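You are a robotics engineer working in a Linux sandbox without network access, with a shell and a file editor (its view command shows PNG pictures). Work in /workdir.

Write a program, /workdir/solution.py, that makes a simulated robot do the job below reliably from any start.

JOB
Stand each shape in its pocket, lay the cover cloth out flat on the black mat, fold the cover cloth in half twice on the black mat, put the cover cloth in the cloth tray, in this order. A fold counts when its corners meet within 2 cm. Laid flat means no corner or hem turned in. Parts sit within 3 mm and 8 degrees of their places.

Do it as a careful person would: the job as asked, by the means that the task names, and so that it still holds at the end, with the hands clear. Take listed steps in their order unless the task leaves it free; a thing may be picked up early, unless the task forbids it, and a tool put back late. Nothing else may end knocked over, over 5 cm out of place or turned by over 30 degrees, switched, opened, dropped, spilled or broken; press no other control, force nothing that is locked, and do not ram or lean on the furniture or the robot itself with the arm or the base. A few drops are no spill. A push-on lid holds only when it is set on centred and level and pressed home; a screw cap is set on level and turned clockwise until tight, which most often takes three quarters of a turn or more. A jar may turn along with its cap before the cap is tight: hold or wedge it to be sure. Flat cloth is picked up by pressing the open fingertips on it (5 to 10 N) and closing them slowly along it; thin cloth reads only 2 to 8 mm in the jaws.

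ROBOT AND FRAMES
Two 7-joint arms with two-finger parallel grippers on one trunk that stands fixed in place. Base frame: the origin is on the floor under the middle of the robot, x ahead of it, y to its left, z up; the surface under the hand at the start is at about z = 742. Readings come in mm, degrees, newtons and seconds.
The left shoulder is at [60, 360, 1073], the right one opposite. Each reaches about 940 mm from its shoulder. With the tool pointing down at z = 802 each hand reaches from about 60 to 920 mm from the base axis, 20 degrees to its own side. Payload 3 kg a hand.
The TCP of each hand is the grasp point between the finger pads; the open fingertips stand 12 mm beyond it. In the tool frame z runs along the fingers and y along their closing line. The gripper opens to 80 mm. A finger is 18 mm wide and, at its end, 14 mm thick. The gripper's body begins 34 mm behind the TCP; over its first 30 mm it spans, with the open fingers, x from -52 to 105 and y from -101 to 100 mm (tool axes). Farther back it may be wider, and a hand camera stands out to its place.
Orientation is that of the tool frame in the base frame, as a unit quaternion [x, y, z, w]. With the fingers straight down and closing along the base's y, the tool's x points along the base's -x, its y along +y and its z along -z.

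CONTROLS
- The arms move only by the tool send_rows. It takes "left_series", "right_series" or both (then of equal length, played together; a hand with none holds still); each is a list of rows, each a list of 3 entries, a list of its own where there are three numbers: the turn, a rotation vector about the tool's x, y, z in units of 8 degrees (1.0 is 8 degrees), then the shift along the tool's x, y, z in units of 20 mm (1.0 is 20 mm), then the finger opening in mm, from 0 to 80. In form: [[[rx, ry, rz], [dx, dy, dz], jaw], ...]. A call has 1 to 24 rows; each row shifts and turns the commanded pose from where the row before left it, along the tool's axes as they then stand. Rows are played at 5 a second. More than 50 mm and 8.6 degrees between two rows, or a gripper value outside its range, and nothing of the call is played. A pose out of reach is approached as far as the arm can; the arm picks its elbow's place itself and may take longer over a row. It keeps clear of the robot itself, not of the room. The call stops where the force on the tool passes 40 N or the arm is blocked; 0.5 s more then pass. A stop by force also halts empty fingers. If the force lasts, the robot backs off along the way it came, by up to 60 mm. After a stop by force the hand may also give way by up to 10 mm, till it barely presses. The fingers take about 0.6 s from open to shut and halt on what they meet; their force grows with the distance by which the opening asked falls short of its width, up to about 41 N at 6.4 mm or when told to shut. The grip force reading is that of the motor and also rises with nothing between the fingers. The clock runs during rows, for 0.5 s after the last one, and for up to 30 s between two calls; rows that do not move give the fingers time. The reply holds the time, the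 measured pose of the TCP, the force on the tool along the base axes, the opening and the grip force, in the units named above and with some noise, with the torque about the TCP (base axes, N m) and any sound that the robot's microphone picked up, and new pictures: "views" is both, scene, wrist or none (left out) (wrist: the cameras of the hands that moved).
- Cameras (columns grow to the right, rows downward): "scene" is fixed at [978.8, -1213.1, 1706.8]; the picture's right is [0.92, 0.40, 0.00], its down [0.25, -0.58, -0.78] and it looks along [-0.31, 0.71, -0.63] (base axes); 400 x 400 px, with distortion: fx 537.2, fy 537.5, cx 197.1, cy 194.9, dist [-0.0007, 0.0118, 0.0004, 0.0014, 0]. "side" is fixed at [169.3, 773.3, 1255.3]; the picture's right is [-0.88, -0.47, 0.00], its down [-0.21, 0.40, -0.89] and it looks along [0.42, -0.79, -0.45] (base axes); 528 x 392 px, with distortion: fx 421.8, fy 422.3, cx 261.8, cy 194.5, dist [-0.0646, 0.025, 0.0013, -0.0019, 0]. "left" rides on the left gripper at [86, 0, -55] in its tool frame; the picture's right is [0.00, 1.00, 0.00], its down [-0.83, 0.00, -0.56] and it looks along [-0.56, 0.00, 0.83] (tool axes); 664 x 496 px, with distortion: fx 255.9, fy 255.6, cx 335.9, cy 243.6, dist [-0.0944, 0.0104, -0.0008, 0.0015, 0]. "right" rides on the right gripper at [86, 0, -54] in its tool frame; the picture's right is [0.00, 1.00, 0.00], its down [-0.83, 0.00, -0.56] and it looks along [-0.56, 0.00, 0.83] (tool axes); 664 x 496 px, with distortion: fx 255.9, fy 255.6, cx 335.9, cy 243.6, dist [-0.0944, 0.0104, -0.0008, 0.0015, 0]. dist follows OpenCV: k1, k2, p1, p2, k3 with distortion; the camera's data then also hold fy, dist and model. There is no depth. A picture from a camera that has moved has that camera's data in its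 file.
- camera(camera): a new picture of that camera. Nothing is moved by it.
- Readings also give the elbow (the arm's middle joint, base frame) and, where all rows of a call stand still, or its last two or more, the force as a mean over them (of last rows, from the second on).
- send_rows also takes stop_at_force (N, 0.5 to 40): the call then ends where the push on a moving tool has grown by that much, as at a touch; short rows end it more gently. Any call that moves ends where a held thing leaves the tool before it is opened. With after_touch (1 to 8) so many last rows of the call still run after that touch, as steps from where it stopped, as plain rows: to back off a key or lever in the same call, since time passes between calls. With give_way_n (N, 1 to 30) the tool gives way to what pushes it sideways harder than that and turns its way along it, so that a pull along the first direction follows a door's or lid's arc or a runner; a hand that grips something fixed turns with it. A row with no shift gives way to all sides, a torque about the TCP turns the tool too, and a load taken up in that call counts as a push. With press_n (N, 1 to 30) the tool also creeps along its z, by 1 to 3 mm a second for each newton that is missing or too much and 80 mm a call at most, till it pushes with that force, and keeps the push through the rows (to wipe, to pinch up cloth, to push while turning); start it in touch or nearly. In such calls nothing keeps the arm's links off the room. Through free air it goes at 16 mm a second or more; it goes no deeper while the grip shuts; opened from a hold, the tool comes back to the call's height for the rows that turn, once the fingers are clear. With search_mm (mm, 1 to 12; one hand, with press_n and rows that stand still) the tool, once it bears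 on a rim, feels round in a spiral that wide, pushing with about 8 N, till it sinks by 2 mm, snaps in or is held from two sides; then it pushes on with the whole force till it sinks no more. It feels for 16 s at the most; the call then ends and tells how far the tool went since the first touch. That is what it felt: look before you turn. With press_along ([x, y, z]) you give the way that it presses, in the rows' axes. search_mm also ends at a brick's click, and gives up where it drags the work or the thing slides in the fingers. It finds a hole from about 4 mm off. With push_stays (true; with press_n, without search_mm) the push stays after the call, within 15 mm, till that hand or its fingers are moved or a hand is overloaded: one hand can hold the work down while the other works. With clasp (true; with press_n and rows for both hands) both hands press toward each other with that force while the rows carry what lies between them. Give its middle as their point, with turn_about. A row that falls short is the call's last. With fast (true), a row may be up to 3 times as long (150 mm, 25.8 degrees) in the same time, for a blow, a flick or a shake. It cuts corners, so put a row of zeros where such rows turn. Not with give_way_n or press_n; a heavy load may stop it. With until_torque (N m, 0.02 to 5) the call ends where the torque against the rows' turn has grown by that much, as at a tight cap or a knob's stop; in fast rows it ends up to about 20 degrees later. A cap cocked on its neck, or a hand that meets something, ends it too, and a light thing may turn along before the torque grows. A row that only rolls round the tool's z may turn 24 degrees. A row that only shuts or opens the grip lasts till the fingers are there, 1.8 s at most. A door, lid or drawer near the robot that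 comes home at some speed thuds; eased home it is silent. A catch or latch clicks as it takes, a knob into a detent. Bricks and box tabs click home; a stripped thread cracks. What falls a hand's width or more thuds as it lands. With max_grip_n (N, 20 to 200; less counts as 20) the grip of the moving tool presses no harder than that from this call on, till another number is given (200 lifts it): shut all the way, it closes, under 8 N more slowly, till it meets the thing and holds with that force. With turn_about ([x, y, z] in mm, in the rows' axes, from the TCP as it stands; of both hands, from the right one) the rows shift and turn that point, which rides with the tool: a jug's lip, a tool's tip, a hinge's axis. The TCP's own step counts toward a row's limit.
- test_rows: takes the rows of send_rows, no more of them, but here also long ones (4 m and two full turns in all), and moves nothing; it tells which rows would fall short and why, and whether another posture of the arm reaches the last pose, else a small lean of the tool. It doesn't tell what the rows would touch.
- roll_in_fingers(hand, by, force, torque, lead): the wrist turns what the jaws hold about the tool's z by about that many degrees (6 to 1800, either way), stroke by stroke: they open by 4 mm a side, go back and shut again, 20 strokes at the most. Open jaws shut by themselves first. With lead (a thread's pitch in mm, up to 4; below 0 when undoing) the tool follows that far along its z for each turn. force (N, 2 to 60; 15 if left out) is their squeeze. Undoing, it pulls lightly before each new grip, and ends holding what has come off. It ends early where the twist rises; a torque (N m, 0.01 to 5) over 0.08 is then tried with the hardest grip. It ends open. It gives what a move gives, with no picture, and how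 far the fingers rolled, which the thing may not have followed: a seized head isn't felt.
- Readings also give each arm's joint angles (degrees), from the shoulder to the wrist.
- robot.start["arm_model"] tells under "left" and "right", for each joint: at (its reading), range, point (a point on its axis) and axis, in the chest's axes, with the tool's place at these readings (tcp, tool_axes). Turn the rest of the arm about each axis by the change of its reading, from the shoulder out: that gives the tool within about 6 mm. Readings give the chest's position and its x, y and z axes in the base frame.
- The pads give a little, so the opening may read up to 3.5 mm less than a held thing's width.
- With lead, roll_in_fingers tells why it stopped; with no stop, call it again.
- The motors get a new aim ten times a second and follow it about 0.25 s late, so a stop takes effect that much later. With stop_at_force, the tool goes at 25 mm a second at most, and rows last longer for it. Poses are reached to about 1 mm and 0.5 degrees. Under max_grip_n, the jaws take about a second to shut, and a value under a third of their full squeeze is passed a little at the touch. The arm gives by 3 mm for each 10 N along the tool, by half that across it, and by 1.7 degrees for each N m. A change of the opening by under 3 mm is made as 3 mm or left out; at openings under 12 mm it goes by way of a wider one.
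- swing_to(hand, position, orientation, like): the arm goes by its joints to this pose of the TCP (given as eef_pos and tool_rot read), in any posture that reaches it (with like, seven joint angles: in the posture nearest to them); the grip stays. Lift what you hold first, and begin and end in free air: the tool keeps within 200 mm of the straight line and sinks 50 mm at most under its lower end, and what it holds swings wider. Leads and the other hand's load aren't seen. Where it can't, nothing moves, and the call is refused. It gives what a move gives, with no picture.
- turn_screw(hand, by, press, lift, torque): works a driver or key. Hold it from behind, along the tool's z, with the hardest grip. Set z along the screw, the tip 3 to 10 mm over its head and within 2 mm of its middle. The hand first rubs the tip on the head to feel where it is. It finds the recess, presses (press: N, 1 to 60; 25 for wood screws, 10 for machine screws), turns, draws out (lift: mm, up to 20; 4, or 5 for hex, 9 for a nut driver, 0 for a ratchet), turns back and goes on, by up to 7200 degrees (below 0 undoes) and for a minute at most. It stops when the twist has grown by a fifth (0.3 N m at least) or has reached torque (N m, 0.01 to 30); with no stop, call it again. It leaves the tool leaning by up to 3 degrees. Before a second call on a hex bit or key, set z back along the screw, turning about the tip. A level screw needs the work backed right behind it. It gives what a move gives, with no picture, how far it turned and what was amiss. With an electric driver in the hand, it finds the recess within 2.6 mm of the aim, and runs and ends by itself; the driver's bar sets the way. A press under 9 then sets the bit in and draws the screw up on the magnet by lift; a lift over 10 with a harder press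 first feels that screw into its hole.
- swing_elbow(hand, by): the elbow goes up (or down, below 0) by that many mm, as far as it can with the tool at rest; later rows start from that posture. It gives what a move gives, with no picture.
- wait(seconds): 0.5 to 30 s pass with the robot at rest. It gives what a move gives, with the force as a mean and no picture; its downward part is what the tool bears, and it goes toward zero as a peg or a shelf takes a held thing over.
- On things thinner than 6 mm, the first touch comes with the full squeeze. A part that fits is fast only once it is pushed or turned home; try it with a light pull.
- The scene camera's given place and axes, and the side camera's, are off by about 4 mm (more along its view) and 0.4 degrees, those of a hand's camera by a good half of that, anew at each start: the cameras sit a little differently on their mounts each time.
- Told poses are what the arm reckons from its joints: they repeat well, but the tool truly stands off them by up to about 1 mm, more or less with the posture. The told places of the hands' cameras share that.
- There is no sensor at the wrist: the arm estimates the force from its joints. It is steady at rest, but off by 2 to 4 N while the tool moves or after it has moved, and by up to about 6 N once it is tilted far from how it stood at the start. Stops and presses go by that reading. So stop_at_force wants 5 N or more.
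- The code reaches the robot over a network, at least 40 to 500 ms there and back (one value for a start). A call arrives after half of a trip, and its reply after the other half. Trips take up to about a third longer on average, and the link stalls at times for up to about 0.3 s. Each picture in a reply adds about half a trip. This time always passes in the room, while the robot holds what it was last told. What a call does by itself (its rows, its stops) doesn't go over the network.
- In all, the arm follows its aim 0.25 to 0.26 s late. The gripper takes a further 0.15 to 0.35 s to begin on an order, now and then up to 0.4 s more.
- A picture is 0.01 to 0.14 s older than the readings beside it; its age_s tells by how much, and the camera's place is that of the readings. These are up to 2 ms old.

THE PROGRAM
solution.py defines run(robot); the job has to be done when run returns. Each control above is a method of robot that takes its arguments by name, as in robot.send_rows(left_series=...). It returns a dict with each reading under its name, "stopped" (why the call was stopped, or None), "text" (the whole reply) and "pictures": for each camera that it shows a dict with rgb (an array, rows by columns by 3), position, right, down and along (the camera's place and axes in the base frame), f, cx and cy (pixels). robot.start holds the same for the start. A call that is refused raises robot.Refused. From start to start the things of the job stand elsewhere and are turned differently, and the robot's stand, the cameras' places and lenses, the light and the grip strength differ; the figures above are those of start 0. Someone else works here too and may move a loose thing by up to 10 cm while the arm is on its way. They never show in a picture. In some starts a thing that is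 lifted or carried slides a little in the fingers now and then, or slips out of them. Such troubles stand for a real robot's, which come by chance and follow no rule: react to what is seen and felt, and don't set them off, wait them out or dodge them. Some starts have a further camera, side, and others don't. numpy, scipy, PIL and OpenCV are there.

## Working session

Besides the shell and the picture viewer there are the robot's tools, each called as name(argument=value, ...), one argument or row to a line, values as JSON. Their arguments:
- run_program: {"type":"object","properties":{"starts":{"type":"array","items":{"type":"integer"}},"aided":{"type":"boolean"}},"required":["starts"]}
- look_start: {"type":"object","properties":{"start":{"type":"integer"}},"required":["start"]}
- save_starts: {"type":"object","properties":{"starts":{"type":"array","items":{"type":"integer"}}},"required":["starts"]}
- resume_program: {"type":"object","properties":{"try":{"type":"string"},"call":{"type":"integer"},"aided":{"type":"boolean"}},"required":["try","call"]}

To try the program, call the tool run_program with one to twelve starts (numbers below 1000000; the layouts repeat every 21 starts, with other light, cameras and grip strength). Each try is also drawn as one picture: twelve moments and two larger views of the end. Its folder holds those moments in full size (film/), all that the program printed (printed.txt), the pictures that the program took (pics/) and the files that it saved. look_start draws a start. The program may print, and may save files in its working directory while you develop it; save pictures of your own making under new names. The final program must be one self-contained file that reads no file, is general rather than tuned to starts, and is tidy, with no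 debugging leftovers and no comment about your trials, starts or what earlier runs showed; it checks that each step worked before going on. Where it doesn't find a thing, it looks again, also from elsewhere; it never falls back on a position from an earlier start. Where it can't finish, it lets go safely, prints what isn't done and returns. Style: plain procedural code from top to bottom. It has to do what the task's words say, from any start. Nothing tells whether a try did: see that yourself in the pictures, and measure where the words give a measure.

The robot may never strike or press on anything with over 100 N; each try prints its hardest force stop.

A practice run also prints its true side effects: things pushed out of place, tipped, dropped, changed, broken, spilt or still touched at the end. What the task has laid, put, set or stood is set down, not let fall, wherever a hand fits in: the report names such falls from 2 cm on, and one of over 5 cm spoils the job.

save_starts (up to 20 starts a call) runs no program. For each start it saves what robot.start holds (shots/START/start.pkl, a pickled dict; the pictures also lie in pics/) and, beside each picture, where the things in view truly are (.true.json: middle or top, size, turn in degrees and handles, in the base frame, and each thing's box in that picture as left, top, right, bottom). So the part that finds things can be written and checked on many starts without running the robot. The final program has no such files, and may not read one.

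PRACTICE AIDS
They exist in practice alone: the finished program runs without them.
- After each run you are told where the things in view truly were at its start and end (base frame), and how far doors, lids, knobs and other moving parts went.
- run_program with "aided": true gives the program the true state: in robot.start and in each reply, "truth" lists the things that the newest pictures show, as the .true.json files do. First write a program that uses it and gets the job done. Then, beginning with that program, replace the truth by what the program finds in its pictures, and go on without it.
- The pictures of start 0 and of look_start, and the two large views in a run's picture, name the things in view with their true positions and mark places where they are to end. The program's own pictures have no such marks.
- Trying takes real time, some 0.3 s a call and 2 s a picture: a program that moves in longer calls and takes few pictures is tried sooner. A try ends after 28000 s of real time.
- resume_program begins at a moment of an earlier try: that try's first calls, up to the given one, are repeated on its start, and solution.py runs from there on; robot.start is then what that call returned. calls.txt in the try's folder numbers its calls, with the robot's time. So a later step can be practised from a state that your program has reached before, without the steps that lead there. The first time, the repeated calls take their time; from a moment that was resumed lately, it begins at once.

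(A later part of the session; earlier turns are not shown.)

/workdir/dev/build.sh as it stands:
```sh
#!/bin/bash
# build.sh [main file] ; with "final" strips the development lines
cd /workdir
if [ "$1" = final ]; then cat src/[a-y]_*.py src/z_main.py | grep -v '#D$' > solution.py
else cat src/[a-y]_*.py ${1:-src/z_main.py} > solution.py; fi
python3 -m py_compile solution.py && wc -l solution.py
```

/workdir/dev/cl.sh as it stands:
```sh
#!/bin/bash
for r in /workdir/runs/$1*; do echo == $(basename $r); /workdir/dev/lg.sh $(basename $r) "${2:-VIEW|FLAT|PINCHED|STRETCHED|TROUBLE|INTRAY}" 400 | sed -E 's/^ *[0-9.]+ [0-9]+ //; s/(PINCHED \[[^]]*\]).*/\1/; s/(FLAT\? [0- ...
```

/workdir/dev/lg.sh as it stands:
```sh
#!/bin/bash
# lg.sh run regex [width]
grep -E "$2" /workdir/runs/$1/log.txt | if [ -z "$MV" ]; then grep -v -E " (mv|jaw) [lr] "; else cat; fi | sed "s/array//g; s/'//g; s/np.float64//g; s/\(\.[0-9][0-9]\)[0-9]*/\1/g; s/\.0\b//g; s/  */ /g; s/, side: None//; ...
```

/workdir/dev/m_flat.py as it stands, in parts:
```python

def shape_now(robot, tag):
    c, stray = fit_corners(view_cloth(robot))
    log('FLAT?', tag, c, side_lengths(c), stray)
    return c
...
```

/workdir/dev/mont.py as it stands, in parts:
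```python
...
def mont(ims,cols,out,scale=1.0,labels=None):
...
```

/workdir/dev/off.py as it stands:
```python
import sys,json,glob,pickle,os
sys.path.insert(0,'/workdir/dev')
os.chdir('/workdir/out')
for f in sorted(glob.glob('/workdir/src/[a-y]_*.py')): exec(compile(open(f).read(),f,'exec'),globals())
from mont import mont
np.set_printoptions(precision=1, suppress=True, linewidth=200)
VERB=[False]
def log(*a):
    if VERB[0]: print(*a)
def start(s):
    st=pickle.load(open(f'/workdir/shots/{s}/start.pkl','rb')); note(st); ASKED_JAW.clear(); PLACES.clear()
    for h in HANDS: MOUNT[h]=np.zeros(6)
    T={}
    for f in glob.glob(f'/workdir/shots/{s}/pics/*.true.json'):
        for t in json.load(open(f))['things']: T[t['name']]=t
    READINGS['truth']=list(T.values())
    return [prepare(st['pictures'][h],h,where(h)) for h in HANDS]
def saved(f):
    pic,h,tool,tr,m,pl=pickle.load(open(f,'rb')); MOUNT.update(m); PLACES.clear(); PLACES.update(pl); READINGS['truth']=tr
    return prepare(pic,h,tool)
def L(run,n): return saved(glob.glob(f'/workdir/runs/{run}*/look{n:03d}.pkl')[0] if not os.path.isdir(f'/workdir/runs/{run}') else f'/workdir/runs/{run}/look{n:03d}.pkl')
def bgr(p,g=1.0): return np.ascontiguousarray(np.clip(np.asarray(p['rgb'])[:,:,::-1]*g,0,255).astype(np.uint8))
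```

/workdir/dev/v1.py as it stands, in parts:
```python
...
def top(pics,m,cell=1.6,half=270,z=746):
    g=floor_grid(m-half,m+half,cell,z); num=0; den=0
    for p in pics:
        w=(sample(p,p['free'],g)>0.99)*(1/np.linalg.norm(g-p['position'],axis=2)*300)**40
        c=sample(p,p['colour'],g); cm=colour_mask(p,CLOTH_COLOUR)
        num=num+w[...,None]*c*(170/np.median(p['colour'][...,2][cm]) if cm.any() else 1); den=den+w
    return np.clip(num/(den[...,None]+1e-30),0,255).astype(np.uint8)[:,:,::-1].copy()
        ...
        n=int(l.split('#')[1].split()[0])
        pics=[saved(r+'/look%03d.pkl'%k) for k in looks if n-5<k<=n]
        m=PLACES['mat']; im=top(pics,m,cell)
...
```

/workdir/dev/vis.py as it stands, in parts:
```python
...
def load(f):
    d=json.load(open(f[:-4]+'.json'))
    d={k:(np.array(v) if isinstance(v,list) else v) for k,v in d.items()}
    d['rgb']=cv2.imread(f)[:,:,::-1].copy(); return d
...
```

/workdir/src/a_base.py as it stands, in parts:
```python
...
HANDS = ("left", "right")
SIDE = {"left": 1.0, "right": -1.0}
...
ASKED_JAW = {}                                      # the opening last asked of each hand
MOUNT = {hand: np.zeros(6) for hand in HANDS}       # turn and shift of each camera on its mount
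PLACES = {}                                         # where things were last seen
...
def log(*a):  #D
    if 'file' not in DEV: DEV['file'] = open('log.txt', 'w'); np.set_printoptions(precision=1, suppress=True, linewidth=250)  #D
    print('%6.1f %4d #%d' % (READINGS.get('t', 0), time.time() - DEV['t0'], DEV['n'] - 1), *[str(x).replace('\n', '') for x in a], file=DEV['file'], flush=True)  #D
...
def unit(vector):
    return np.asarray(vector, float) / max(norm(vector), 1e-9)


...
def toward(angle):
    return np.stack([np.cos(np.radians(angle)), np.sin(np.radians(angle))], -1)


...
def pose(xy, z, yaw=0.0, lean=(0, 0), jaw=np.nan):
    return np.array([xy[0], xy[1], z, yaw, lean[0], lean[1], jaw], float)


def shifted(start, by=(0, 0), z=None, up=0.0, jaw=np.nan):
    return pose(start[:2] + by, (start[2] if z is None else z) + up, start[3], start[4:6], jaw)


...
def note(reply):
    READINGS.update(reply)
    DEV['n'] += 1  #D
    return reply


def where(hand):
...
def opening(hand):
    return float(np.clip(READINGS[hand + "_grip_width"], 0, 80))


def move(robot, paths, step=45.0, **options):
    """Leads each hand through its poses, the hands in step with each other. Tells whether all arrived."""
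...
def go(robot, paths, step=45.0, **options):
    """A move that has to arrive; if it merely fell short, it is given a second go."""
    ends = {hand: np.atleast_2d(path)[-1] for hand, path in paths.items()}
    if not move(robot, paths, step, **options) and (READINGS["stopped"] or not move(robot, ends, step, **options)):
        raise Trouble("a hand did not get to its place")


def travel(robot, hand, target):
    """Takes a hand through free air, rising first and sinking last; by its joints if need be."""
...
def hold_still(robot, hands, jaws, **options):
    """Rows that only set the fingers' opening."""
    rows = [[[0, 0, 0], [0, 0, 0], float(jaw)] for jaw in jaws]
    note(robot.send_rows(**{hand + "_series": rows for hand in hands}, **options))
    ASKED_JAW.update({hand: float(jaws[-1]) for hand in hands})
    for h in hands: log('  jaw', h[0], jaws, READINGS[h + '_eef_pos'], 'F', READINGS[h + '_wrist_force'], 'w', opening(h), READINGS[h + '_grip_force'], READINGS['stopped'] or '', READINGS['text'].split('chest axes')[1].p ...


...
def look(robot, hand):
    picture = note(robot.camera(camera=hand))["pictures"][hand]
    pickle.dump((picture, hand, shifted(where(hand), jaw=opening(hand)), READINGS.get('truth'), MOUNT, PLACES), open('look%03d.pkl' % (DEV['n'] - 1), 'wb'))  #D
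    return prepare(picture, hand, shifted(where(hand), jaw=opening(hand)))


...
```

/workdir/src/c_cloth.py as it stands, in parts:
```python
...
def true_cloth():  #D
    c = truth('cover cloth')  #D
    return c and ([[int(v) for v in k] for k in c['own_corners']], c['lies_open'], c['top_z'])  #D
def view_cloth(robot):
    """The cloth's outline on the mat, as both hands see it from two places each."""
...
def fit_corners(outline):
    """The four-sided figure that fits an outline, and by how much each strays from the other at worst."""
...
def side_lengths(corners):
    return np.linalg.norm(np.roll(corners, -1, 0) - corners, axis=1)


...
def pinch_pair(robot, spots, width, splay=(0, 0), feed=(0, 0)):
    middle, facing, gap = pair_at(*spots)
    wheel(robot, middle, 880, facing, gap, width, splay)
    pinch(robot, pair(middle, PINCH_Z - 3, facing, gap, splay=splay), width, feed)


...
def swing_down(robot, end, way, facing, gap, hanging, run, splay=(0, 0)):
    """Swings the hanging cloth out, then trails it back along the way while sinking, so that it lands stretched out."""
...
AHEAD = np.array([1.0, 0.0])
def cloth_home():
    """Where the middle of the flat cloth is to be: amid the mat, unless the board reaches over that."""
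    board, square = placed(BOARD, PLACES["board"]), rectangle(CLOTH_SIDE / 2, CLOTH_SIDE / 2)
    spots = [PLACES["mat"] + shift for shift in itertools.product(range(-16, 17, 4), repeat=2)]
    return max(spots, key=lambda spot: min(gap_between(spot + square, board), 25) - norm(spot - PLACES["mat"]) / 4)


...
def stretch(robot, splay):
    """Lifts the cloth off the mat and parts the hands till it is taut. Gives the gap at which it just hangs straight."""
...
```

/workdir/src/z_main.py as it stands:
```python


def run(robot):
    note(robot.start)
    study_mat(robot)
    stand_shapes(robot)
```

View /workdir/out/m1.png

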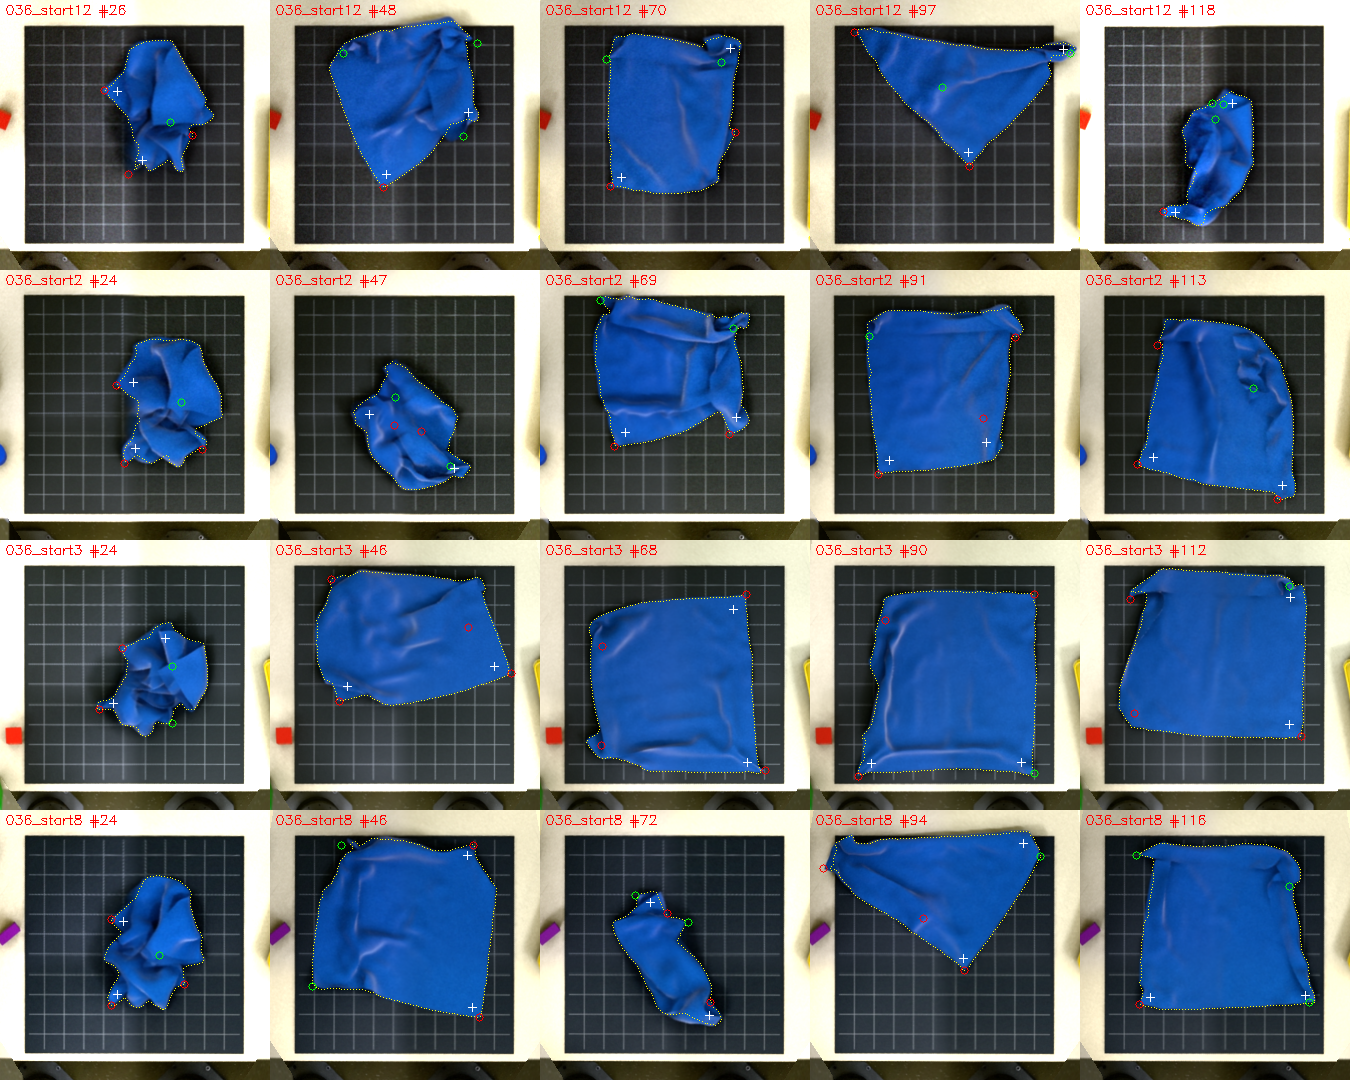

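```bash
cd /workdir && for r in 036_start12 036_start8 036_start2 036_start3; do echo == $r; grep -B5 -m1 "TROUBLE a hand" runs/$r/log.txt | sed 's/^ *[0-9.]* *[0-9]* //; s/  */ /g; s/, /,/g' | cut -c1-250 | tail -5; done; grep -h "   stopped:" runs/036*/log.txt | grep "40 N" | cut -c1-100 | head
```

```text
== 036_start12
#103 PINCHED [2.3,4.9] ([[590,-121,752],[811,-278,781],[725,-65,756],[836,110,743]],0.37,781.0)
#104 stopped: stopped in row 4 (right hand): the held thing left the tool; the commanded pose is now the measured one
#104 mv l [616,-118,880,-8,0,0,0] err [ -0.6 0.4 -34.8 2.8 -0.5 -0.2] F [0.3,0.4,0.2] w 1.9 29.5 q [17,54,33,78,-31,57,51] stops so far: 1,the hardest at 40 Nstopped in row 4 (right hand): the held thing left the tool; the commanded pose is now the m
#104 mv r [800,-287,880,102,0,0,0] err [ -0.9 0.2 -34.4 -1. -0.4 -0.1] F [-0.4,1.1,-1.4] w 0.0 22.7 q [0,51,8,75,-8,55,-92] stops so far: 1,the hardest at 40 Nstopped in row 4 (right hand): the held thing left the tool; the commanded pose is now the 
#104 TROUBLE a hand did not get to its place
== 036_start8
#54 mv l [514,-251,880,35,0,0,0] err [ 0.2 0.9 -120.3 -0.3 0.1 -0.1] F [-0.3,-0.1,-0.7] w 1.8 32.3 q [48,64,8,64,-10,52,92] stops so far: 1,the hardest at 40 N t: 106.0left_eef_pos: [514.7,-250.4,759.7]left_tool_rot: [-0.299,0.954,-0.001,0.001]left_w
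#54 mv r [796,-238,880,149,0,0,0] err [ -0.7 -0.8 -102.7 -0.8 0.1 -0. ] F [1.0,-0.2,-0.1] w 2.1 32.7 q [-19,69,44,70,-48,59,-118] stops so far: 1,the hardest at 40 N t: 106.0left_eef_pos: [514.7,-250.4,759.7]left_tool_rot: [-0.299,0.954,-0.001,0.001]
#55 mv l [514,-251,880,35,0,0,0] err [ -0.2 0.6 -88.2 -0.5 0.1 -0.1] F [-0.8,-0.1,-1.0] w 1.8 32.8 q [48,60,8,66,-9,54,92] stops so far: 1,the hardest at 40 N t: 107.4left_eef_pos: [514.3,-250.7,791.8]left_tool_rot: [-0.298,0.955,-0.001,0.001]left_wr
#55 mv r [796,-238,880,149,0,0,0] err [ -1. 0.1 -62.3 -0.4 0.1 -0. ] F [-0.2,-0.1,-0.8] w 2.1 33.5 q [-20,65,45,72,-46,62,-118] stops so far: 1,the hardest at 40 N t: 107.4left_eef_pos: [514.3,-250.7,791.8]left_tool_rot: [-0.298,0.955,-0.001,0.001]le
#55 TROUBLE a hand did not get to its place
== 036_start2
#32 mv l [600,-106,1130,-106,0,-2,0] err [ -13.8 -13. -103.7 36.9 4.1 -6.2] F [-0.5,1.6,-2.9] w 4.4 5.4 q [12,32,37,90,-18,57,-17] t: 56.7left_eef_pos: [586.2,-118.9,1026.3]left_tool_rot: [0.564,0.822,-0.038,0.065]left_wrist_force: [-0.5,1.6,-2.9]lef
#32 mv r [600,-234,1130,106,0,2,0] err [ 57.8 13. -95.5 34.1 -5.6 2.8] F [-1.1,1.7,-1.3] w 2.9 5.7 q [-24,20,39,102,-7,68,-122] t: 56.7left_eef_pos: [586.2,-118.9,1026.3]left_tool_rot: [0.564,0.822,-0.038,0.065]left_wrist_force: [-0.5,1.6,-2.9]left_w
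#33 mv l [600,-106,1130,-106,0,-2,0] err [-13.6 -12.4 -98.4 35.5 4. -5.9] F [0.0,0.5,-2.1] w 4.4 5.3 q [12,32,37,89,-18,58,-18] t: 57.6left_eef_pos: [586.4,-118.3,1031.6]left_tool_rot: [0.574,0.815,-0.035,0.063]left_wrist_force: [0.0,0.5,-2.1]left_wr
#33 mv r [600,-234,1130,106,0,2,0] err [ 46.6 9.7 -76.1 27.2 -4.8 1.9] F [-2.1,2.2,-0.9] w 2.9 4.9 q [-24,16,39,104,-6,68,-116] t: 57.6left_eef_pos: [586.4,-118.3,1031.6]left_tool_rot: [0.574,0.815,-0.035,0.063]left_wrist_force: [0.0,0.5,-2.1]left_wr
#33 TROUBLE a hand did not get to its place
== 036_start3
#113 mv l [480,-218,880,42,1,1,50] err [ 5. 46.9 15.8 -11.4 -0.5 -0.2] F [-1.5,0.4,-0.4] w 49.9 0.0 q [68,36,-19,96,13,51,75] t: 217.6left_eef_pos: [484.7,-171.4,895.8]left_tool_rot: [-0.267,0.964,0.005,0.006]left_wrist_force: [-1.5,0.4,-0.4]left_wri
#113 mv r [735,-221,880,130,-1,1,50] err [-0.1 -3.9 10.9 -7.5 -0.2 -0.2] F [-0.4,1.3,0.2] w 49.9 0.0 q [-13,40,29,92,-21,54,-99] t: 217.6left_eef_pos: [484.7,-171.4,895.8]left_tool_rot: [-0.267,0.964,0.005,0.006]left_wrist_force: [-1.5,0.4,-0.4]left_
#114 mv l [480,-218,880,42,1,1,50] err [ 3.2 29.6 10.7 -7.5 -0.6 -0.1] F [-1.1,-0.4,-0.4] w 49.9 0.0 q [68,39,-19,92,14,52,80] t: 218.5left_eef_pos: [482.9,-188.7,890.7]left_tool_rot: [-0.3,0.954,0.006,0.006]left_wrist_force: [-1.1,-0.4,-0.4]left_wri
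#114 mv r [735,-221,880,130,-1,1,50] err [ 0.1 -2.3 5.7 -3.8 -0. 0.1] F [0.0,0.6,-0.4] w 49.9 0.1 q [-13,41,29,92,-22,53,-102] 
#114 TROUBLE a hand did not get to its place
 147.6  426 #80    stopped: stopped in row 4 (left hand): the force on the tool passed its limit at 
 230.0  679 #123    stopped: stopped in row 2 (left hand): the force on the tool passed its limit at
  52.4   76 #29    stopped: stopped in row 2 (left hand): the force on the tool passed its limit at 
 263.1  760 #126    stopped: stopped in row 3 (left hand): the force on the tool passed its limit at
```

```bash
cd /workdir && for r in 036_start12 036_start8; do grep -B4 -A2 -m1 "   stopped:.*passed its limit" runs/$r/log.txt | grep -E " (mv|jaw) l" | sed 's/^ *[0-9.]* *[0-9]* //; s/  */ /g; s/, /,/g' | cut -c1-150; done; grep -h -A1 "   stopped:.*passed its limit" runs/036*/log.txt | grep " mv l" | sed 's/^ *[0-9.]* *[0-9]* //; s/  */ /g; s/, /,/g' | cut -c1-130
```

```text
#77 mv l [545,37,799,-50,0,0,50] err [-0.9 0.8 -5.3 0.1 -0.2 0.1] F [0.5,-0.3,-1.4] w 49.8 0.1 q [-10,43,43,116,-47,40,14] 
#78 mv l [545,37,759,-50,0,0,50] err [ 0.5 0.5 0.6 0.1 -0.4 0.2] F [-0.7,-0.6,-0.4] w 49.8 0.0 q [-7,47,39,114,-49,37,15] 
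#79 jaw l [50,50,50,50,50,50] [545.1,37.9,755.1] F [-2.3,1.2,6.2] w 49.8 0.2 
#80 mv l [558,23,755,-50,0,0,14] err [-7.9 8.2 0.2 -0.1 -0. -0.1] F [0.6,-0.1,0.7] w 11.4 0.6 q [-5,48,38,112,-50,37,15] stops so far: 1,the hardest a
#81 jaw l [0] [549.6,30.8,755.3] F [-0.1,-0.4,-0.2] w 1.5 29.1 stops so far: 1,the hardest at 40 N
#27 mv l [530,-86,759,-35,14,-10,40] err [-0.9 -0.1 -0.3 -0.3 -0. 0.1] F [-0.7,-0.7,-0.5] w 39.9 0.2 q [31,44,10,111,-39,11,39] 
#28 jaw l [40,40,40,40,40,40] [530.5,-87.8,756.5] F [-3.8,1.6,7.7] w 39.9 0.2 
#29 mv l [547,-99,756,-36,14,-10,14] err [-15.7 9.4 -0.1 -0.3 0.1 -0.3] F [-1.8,-0.8,1.2] w 36.0 1.3 q [31,44,10,110,-39,11,38] stops so far: 1,the ha
#80 mv l [558,23,755,-50,0,0,14] err [-7.9 8.2 0.2 -0.1 -0. -0.1] F [0.6,-0.1,0.7] w 11.4 0.6 q [-5,48,38,112,-50,37,15] stops so 
#123 mv l [477,-13,754,-87,0,0,14] err [-1. 18.6 0.3 -0. 0.2 0. ] F [0.0,-1.3,1.9] w 30.0 0.4 q [-102,-41,146,122,47,30,-79] stops
#29 mv l [547,-99,756,-36,14,-10,14] err [-15.7 9.4 -0.1 -0.3 0.1 -0.3] F [-1.8,-0.8,1.2] w 36.0 1.3 q [31,44,10,110,-39,11,38] st
#126 mv l [537,-8,754,-52,0,0,14] err [-7.5 10.3 0.2 -0.2 0. 0. ] F [-0.9,0.5,-0.3] w 22.8 0.1 q [2,46,34,113,-45,35,14] stops so 
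```

```bash
cd /workdir && cat > dev/rs.sh <<'EOF'
#!/bin/bash
# rs.sh RUN CALL mainfile : builds with the state of that run's last look up to CALL
cd /workdir
python3 - "$1" "$2" > /tmp/state.py <<'PY'
import sys,glob,pickle,numpy as np
fs=[f for f in sorted(glob.glob(f'runs/{sys.argv[1]}/look*.pkl')) if int(f.split('look')[1][:-4])<=int(sys.argv[2])]
_,_,_,_,m,pl=pickle.load(open(fs[-1],'rb'))
print("\n\ndef resume(robot):\n    from numpy import array\n    note(robot.start)\n    MOUNT.update(%s)\n    PLACES.update(%s)"%(repr(m).replace('\n',''),repr(pl).replace('\n','')))
print("    for h in HANDS:\n        if opening(h) < 12: ASKED_JAW[h] = 0")
print("def shape_now(robot, tag):\n    c, stray = fit_corners(view_cloth(robot)); log('FLAT?', tag, c, side_lengths(c), stray); return c")
PY
cat /tmp/state.py $3 > /tmp/main.py; dev/build.sh /tmp/main.py
EOF
chmod +x dev/rs.sh; cat > dev/m_x.py <<'EOF'
def near_spots(c, side, depth):
    u = unit(c[2] - c[1]); n = np.array([-u[1], u[0]])
    return c[1] + side * u + depth * n, c[2] - side * u + depth * n
def run(robot):
    resume(robot)
    for depth, back, z in ((36, 20, 782), (36, 30, 790)):
        pinch_pair(robot, near_spots(shape_now(robot, 0), 12, depth), 44)
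        gap = stretch(robot, (0, 0))
        globals()['LAY_Z'] = z
        swing_down(robot, cloth_home() - (187 - depth + 12) * AHEAD, -AHEAD, -90, gap, 374 - depth, 384)
        look(robot, 'right')
        move(robot, {hand: shifted(where(hand), back * AHEAD, z=760) for hand in HANDS}, step=10)
        look(robot, 'right'); log('DOWN', true_cloth())
        hold_still(robot, HANDS, [30, 70])
        look(robot, 'right'); log('DOWN', true_cloth())
        go(robot, {hand: shifted(where(hand), z=880) for hand in HANDS})
    c = shape_now(robot, 0)
    travel(robot, 'right', pose(c[3] + [0, -10], 790, 90, (0, 10), 80)); look(robot, 'right')
EOF
dev/rs.sh 034_start12 70 dev/m_x.py
```

```text
1485 solution.py
```

resume_program(
  try="034_start12",
  call=70,
  aided=true,
)

```text
start 12: the program ran to its end; ended at 219 s after 58 calls; force stops 0; side effects: none; picture: runs/037_start12/film.png
truly, at the start (base frame, mm): shape board middle [723.0, 368.0, 750.0], turned -94.0 degrees; square prism middle [664.0, 194.0, 762.0], turned -112.0 degrees; thick cylinder middle [456.0, 492.0, 758.0], turned 112.0 degrees; hexagonal prism middle [541.0, 353.0, 761.0], turned -157.0 degrees; triangular prism middle [478.0, 427.0, 760.0], turned -163.0 degrees; thin cylinder middle [482.0, 224.0, 765.0], turned 75.0 degrees; flat slab middle [540.0, 251.0, 758.0], turned 104.0 degrees; diamond prism middle [560.0, 483.0, 760.0], turned 147.0 degrees; oval prism middle [482.0, 332.0, 759.0], turned -173.0 degrees; cover cloth middle [667.0, -122.0, 763.0], its own corners [[551.0, -58.0, 749.0], [630.0, -185.0, 744.0], [656.0, -141.0, 796.0], [719.0, -9.0, 743.0]], 26% lying open; black mat top [630.0, -70.0, 742.0], turned -90.0 degrees; cloth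 tray top [557.0, -464.0, 744.0], turned -91.0 degrees; cloth tray middle [557.0, -464.0, 757.0], turned -91.0 degrees
truly, at the end (base frame, mm): shape board middle [723.0, 368.0, 750.0], turned -94.0 degrees; square prism middle [664.0, 194.0, 762.0], turned -112.0 degrees; thick cylinder middle [456.0, 492.0, 758.0], turned 112.0 degrees; hexagonal prism middle [541.0, 353.0, 761.0], turned -157.0 degrees; triangular prism middle [478.0, 427.0, 760.0], turned -163.0 degrees; thin cylinder middle [482.0, 224.0, 765.0], turned 75.0 degrees; flat slab middle [540.0, 251.0, 758.0], turned 104.0 degrees; diamond prism middle [560.0, 483.0, 760.0], turned 147.0 degrees; oval prism middle [482.0, 332.0, 759.0], turned -173.0 degrees; cover cloth middle [577.0, -58.0, 746.0], its own corners [[427.0, -247.0, 744.0], [757.0, -223.0, 749.0], [728.0, 144.0, 743.0], [466.0, 109.0, 743.0]], 77% lying open; black mat top [630.0, -70.0, 742.0], turned -90.0 degrees; cloth tray top [557.0, -464.0, 744.0], turned -91.0 degrees; cloth tray middle [557.0, -464.0, 757.0], turned -91.0 degrees
```

```bash
cd /workdir; dev/cl.sh 037 'VIEW|FLAT|PINCHED|STRETCHED|TROUBLE|DOWN'; cat > dev/v2.py <<'EOF'
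# v2.py RUN : close looks (z<900) cropped + top views
import sys; A=sys.argv[1:]; sys.argv=sys.argv[:1]
exec(open('/workdir/dev/v1.py').read())
ims=[]
for r in sorted(sum([glob.glob('/workdir/runs/'+a+'*') for a in A[0].split(',')],[])):
    views=[int(l.split('#')[1].split()[0]) for l in open(r+'/log.txt') if ' VIEW ' in l]
    looks=sorted(int(f.split('look')[1][:-4]) for f in glob.glob(r+'/look*.pkl'))
    for n in looks:
        if len(A)>2 and not eval(A[2]): continue
        p=saved(r+'/look%03d.pkl'%n)
        if n in views:
            im=top([saved(r+'/look%03d.pkl'%k) for k in looks if n-5<k<=n],PLACES['mat'],1.6,240)[::-1,::-1]
        elif p['tool'][2]<960: im=cv2.resize(bgr(p,1.5)[20:420,132:532],(300,300),interpolation=cv2.INTER_AREA)
        else: continue
        im=im[:300,:300].copy(); cv2.putText(im,r.split('/')[-1]+' #%d'%n,(5,14),0,0.45,(0,0,255),1); ims.append(im)
mont(ims,int(A[1]) if len(A)>1 else 5,'m1.png')
EOF
python3 dev/v2.py 037
```

```text
== 037_start12
#6 VIEW ([[484,-272,743 793,-249,756 784,104,746 477,87,743]],0.9,757) FLAT? 0 [344.6 365.5 334.4 374. ] 17.83 P [2.3,2.3] gap 350.00 #22 DOWN ([[473,-256,743 772,-261,748 790,109,743 474,111,743]],0.86,762) #24 DOWN ([[448,-256,744 772,-261,748 790,109,743 475,110,746]],0.87,763)
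#31 VIEW ([[446,-255,744 772,-261,748 790,109,743 475,110,746]],0.87,763) FLAT? 0 [322.7 365.3 333.3 376.6] 7.78 P [3,3.4] gap 346.30 #47 DOWN ([[485,-258,743 757,-223,749 726,146,743 483,111,744]],0.72,770) #49 DOWN ([[449,-253,743 757,-223,749 728,144,743 466,109,743]],0.76,773)
#56 VIEW ([[427,-247,744 757,-223,749 728,144,743 466,109,743]],0.77,773) FLAT? 0 [247.5 373.6 337.8 374.7] 15.52 
```

View /workdir/out/m1.png

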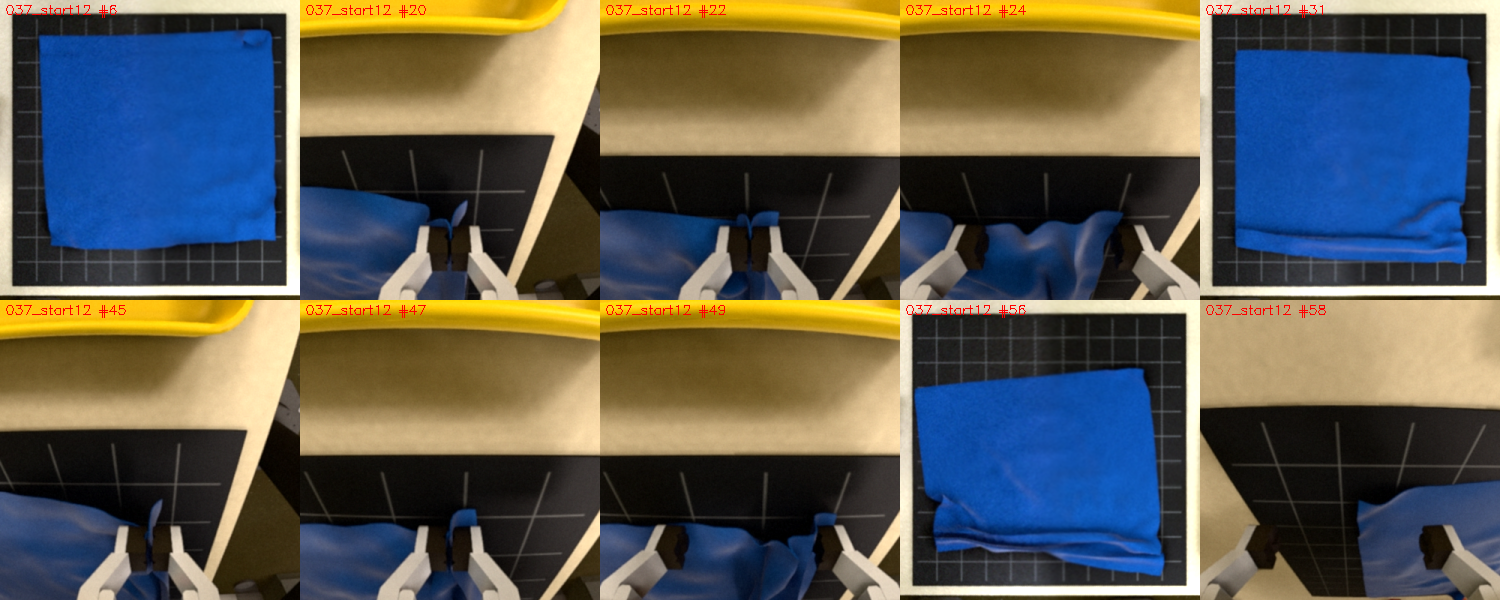

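```bash
cd /workdir && cat > dev/m_x.py <<'EOF'
def near_spots(c, side, depth):
    u = unit(c[2] - c[1]); n = np.array([-u[1], u[0]])
    return c[1] + side * u + depth * n, c[2] - side * u + depth * n
def run(robot):
    resume(robot)
    for inset, w in ((21, 44), (18, 36)):
        pinch_pair(robot, near_spots(shape_now(robot, 0), inset, inset), w, (45, -45))
        look(robot, 'right')
        gap = stretch(robot, (40, -40))
        swing_down(robot, cloth_home() - 165 * AHEAD, -AHEAD, -90, gap, 354, 384, (40, -40))
        look(robot, 'right'); log('DOWN', true_cloth())
        hold_still(robot, HANDS, [50])
        at = {h: where(h) for h in HANDS}; d = {h: toward(-45 * SIDE[h]) for h in HANDS}
        go(robot, {h: shifted(at[h], z=800) for h in HANDS})
        look(robot, 'right'); log('DOWN', true_cloth())
        go(robot, {h: [shifted(at[h], 80 * d[h], z=800, jaw=0), shifted(at[h], 80 * d[h], z=770), shifted(at[h], 65 * d[h], z=761), shifted(at[h], -45 * d[h], z=761), shifted(at[h], -50 * d[h], z=800)] for h in HANDS}, step=15)
        look(robot, 'right')
    c = shape_now(robot, 0)
EOF
dev/rs.sh 034_start12 70 dev/m_x.py
```

```text
1485 solution.py
```

resume_program(
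  try="034_start12",
  call=70,
  aided=true,
)

```text
start 12: the program ran to its end; ended at 241 s after 68 calls; force stops 0; side effects: none; picture: runs/038_start12/film.png
truly, at the start (base frame, mm): shape board middle [723.0, 368.0, 750.0], turned -94.0 degrees; square prism middle [664.0, 194.0, 762.0], turned -112.0 degrees; thick cylinder middle [456.0, 492.0, 758.0], turned 112.0 degrees; hexagonal prism middle [541.0, 353.0, 761.0], turned -157.0 degrees; triangular prism middle [478.0, 427.0, 760.0], turned -163.0 degrees; thin cylinder middle [482.0, 224.0, 765.0], turned 75.0 degrees; flat slab middle [540.0, 251.0, 758.0], turned 104.0 degrees; diamond prism middle [560.0, 483.0, 760.0], turned 147.0 degrees; oval prism middle [482.0, 332.0, 759.0], turned -173.0 degrees; cover cloth middle [667.0, -122.0, 763.0], its own corners [[551.0, -58.0, 749.0], [630.0, -185.0, 744.0], [656.0, -141.0, 796.0], [719.0, -9.0, 743.0]], 26% lying open; black mat top [630.0, -70.0, 742.0], turned -90.0 degrees; cloth tray top [557.0, -464.0, 744.0], turned -91.0 degrees; cloth tray middle [557.0, -464.0, 757.0], turned -91.0 degrees
truly, at the end (base frame, mm): shape board middle [723.0, 368.0, 750.0], turned -94.0 degrees; square prism middle [664.0, 194.0, 762.0], turned -112.0 degrees; thick cylinder middle [456.0, 492.0, 758.0], turned 112.0 degrees; hexagonal prism middle [541.0, 353.0, 761.0], turned -157.0 degrees; triangular prism middle [478.0, 427.0, 760.0], turned -163.0 degrees; thin cylinder middle [482.0, 224.0, 765.0], turned 75.0 degrees; flat slab middle [540.0, 251.0, 758.0], turned 104.0 degrees; diamond prism middle [560.0, 483.0, 760.0], turned 147.0 degrees; oval prism middle [482.0, 332.0, 759.0], turned -173.0 degrees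; cover cloth middle [572.0, -4.0, 746.0], its own corners [[403.0, -203.0, 748.0], [770.0, -162.0, 748.0], [681.0, 180.0, 741.0], [420.0, 154.0, 742.0]], 83% lying open; black mat top [630.0, -70.0, 742.0], turned -90.0 degrees; cloth tray top [557.0, -464.0, 744.0], turned -91.0 degrees; cloth tray middle [557.0, -464.0, 757.0], turned -91.0 degrees
```

```bash
cd /workdir; dev/cl.sh 038 'VIEW|FLAT|PINCHED|STRETCHED|TROUBLE|DOWN'; python3 dev/v2.py 038 5 "n>6"
```

```text
== 038_start12
#6 VIEW ([[484,-272,743 793,-249,756 784,104,746 477,87,743]],0.9,757) FLAT? 0 [344.7 365.5 334.1 374.2] 17.79 P [0,2.3] P [8,2.3] gap 316.90 #26 DOWN ([[444,-249,772 777,-245,748 799,122,743 474,95,743]],0.81,773) #29 DOWN ([[446,-258,754 777,-245,748 801,120,743 451,83,743]],0.84,772)
#37 VIEW ([[395,-219,743 765,-208,748 763,159,743 413,122,743]],0.93,761) FLAT? 0 [340.3 352.8 373.2 369.7] 10.46 P [0,1.9] P [4.6,1.9] gap 309.60 #57 DOWN ([[450,-242,765 811,-208,749 730,139,743 473,104,743]],0.81,775) #60 DOWN ([[445,-244,750 811,-208,748 730,139,743 472,105,743]],0.84,773)
#68 VIEW ([[403,-203,748 770,-162,748 681,180,741 420,154,742]],0.83,771) FLAT? 0 [329.3 345.1 370.6 317.1] 21.12 
```

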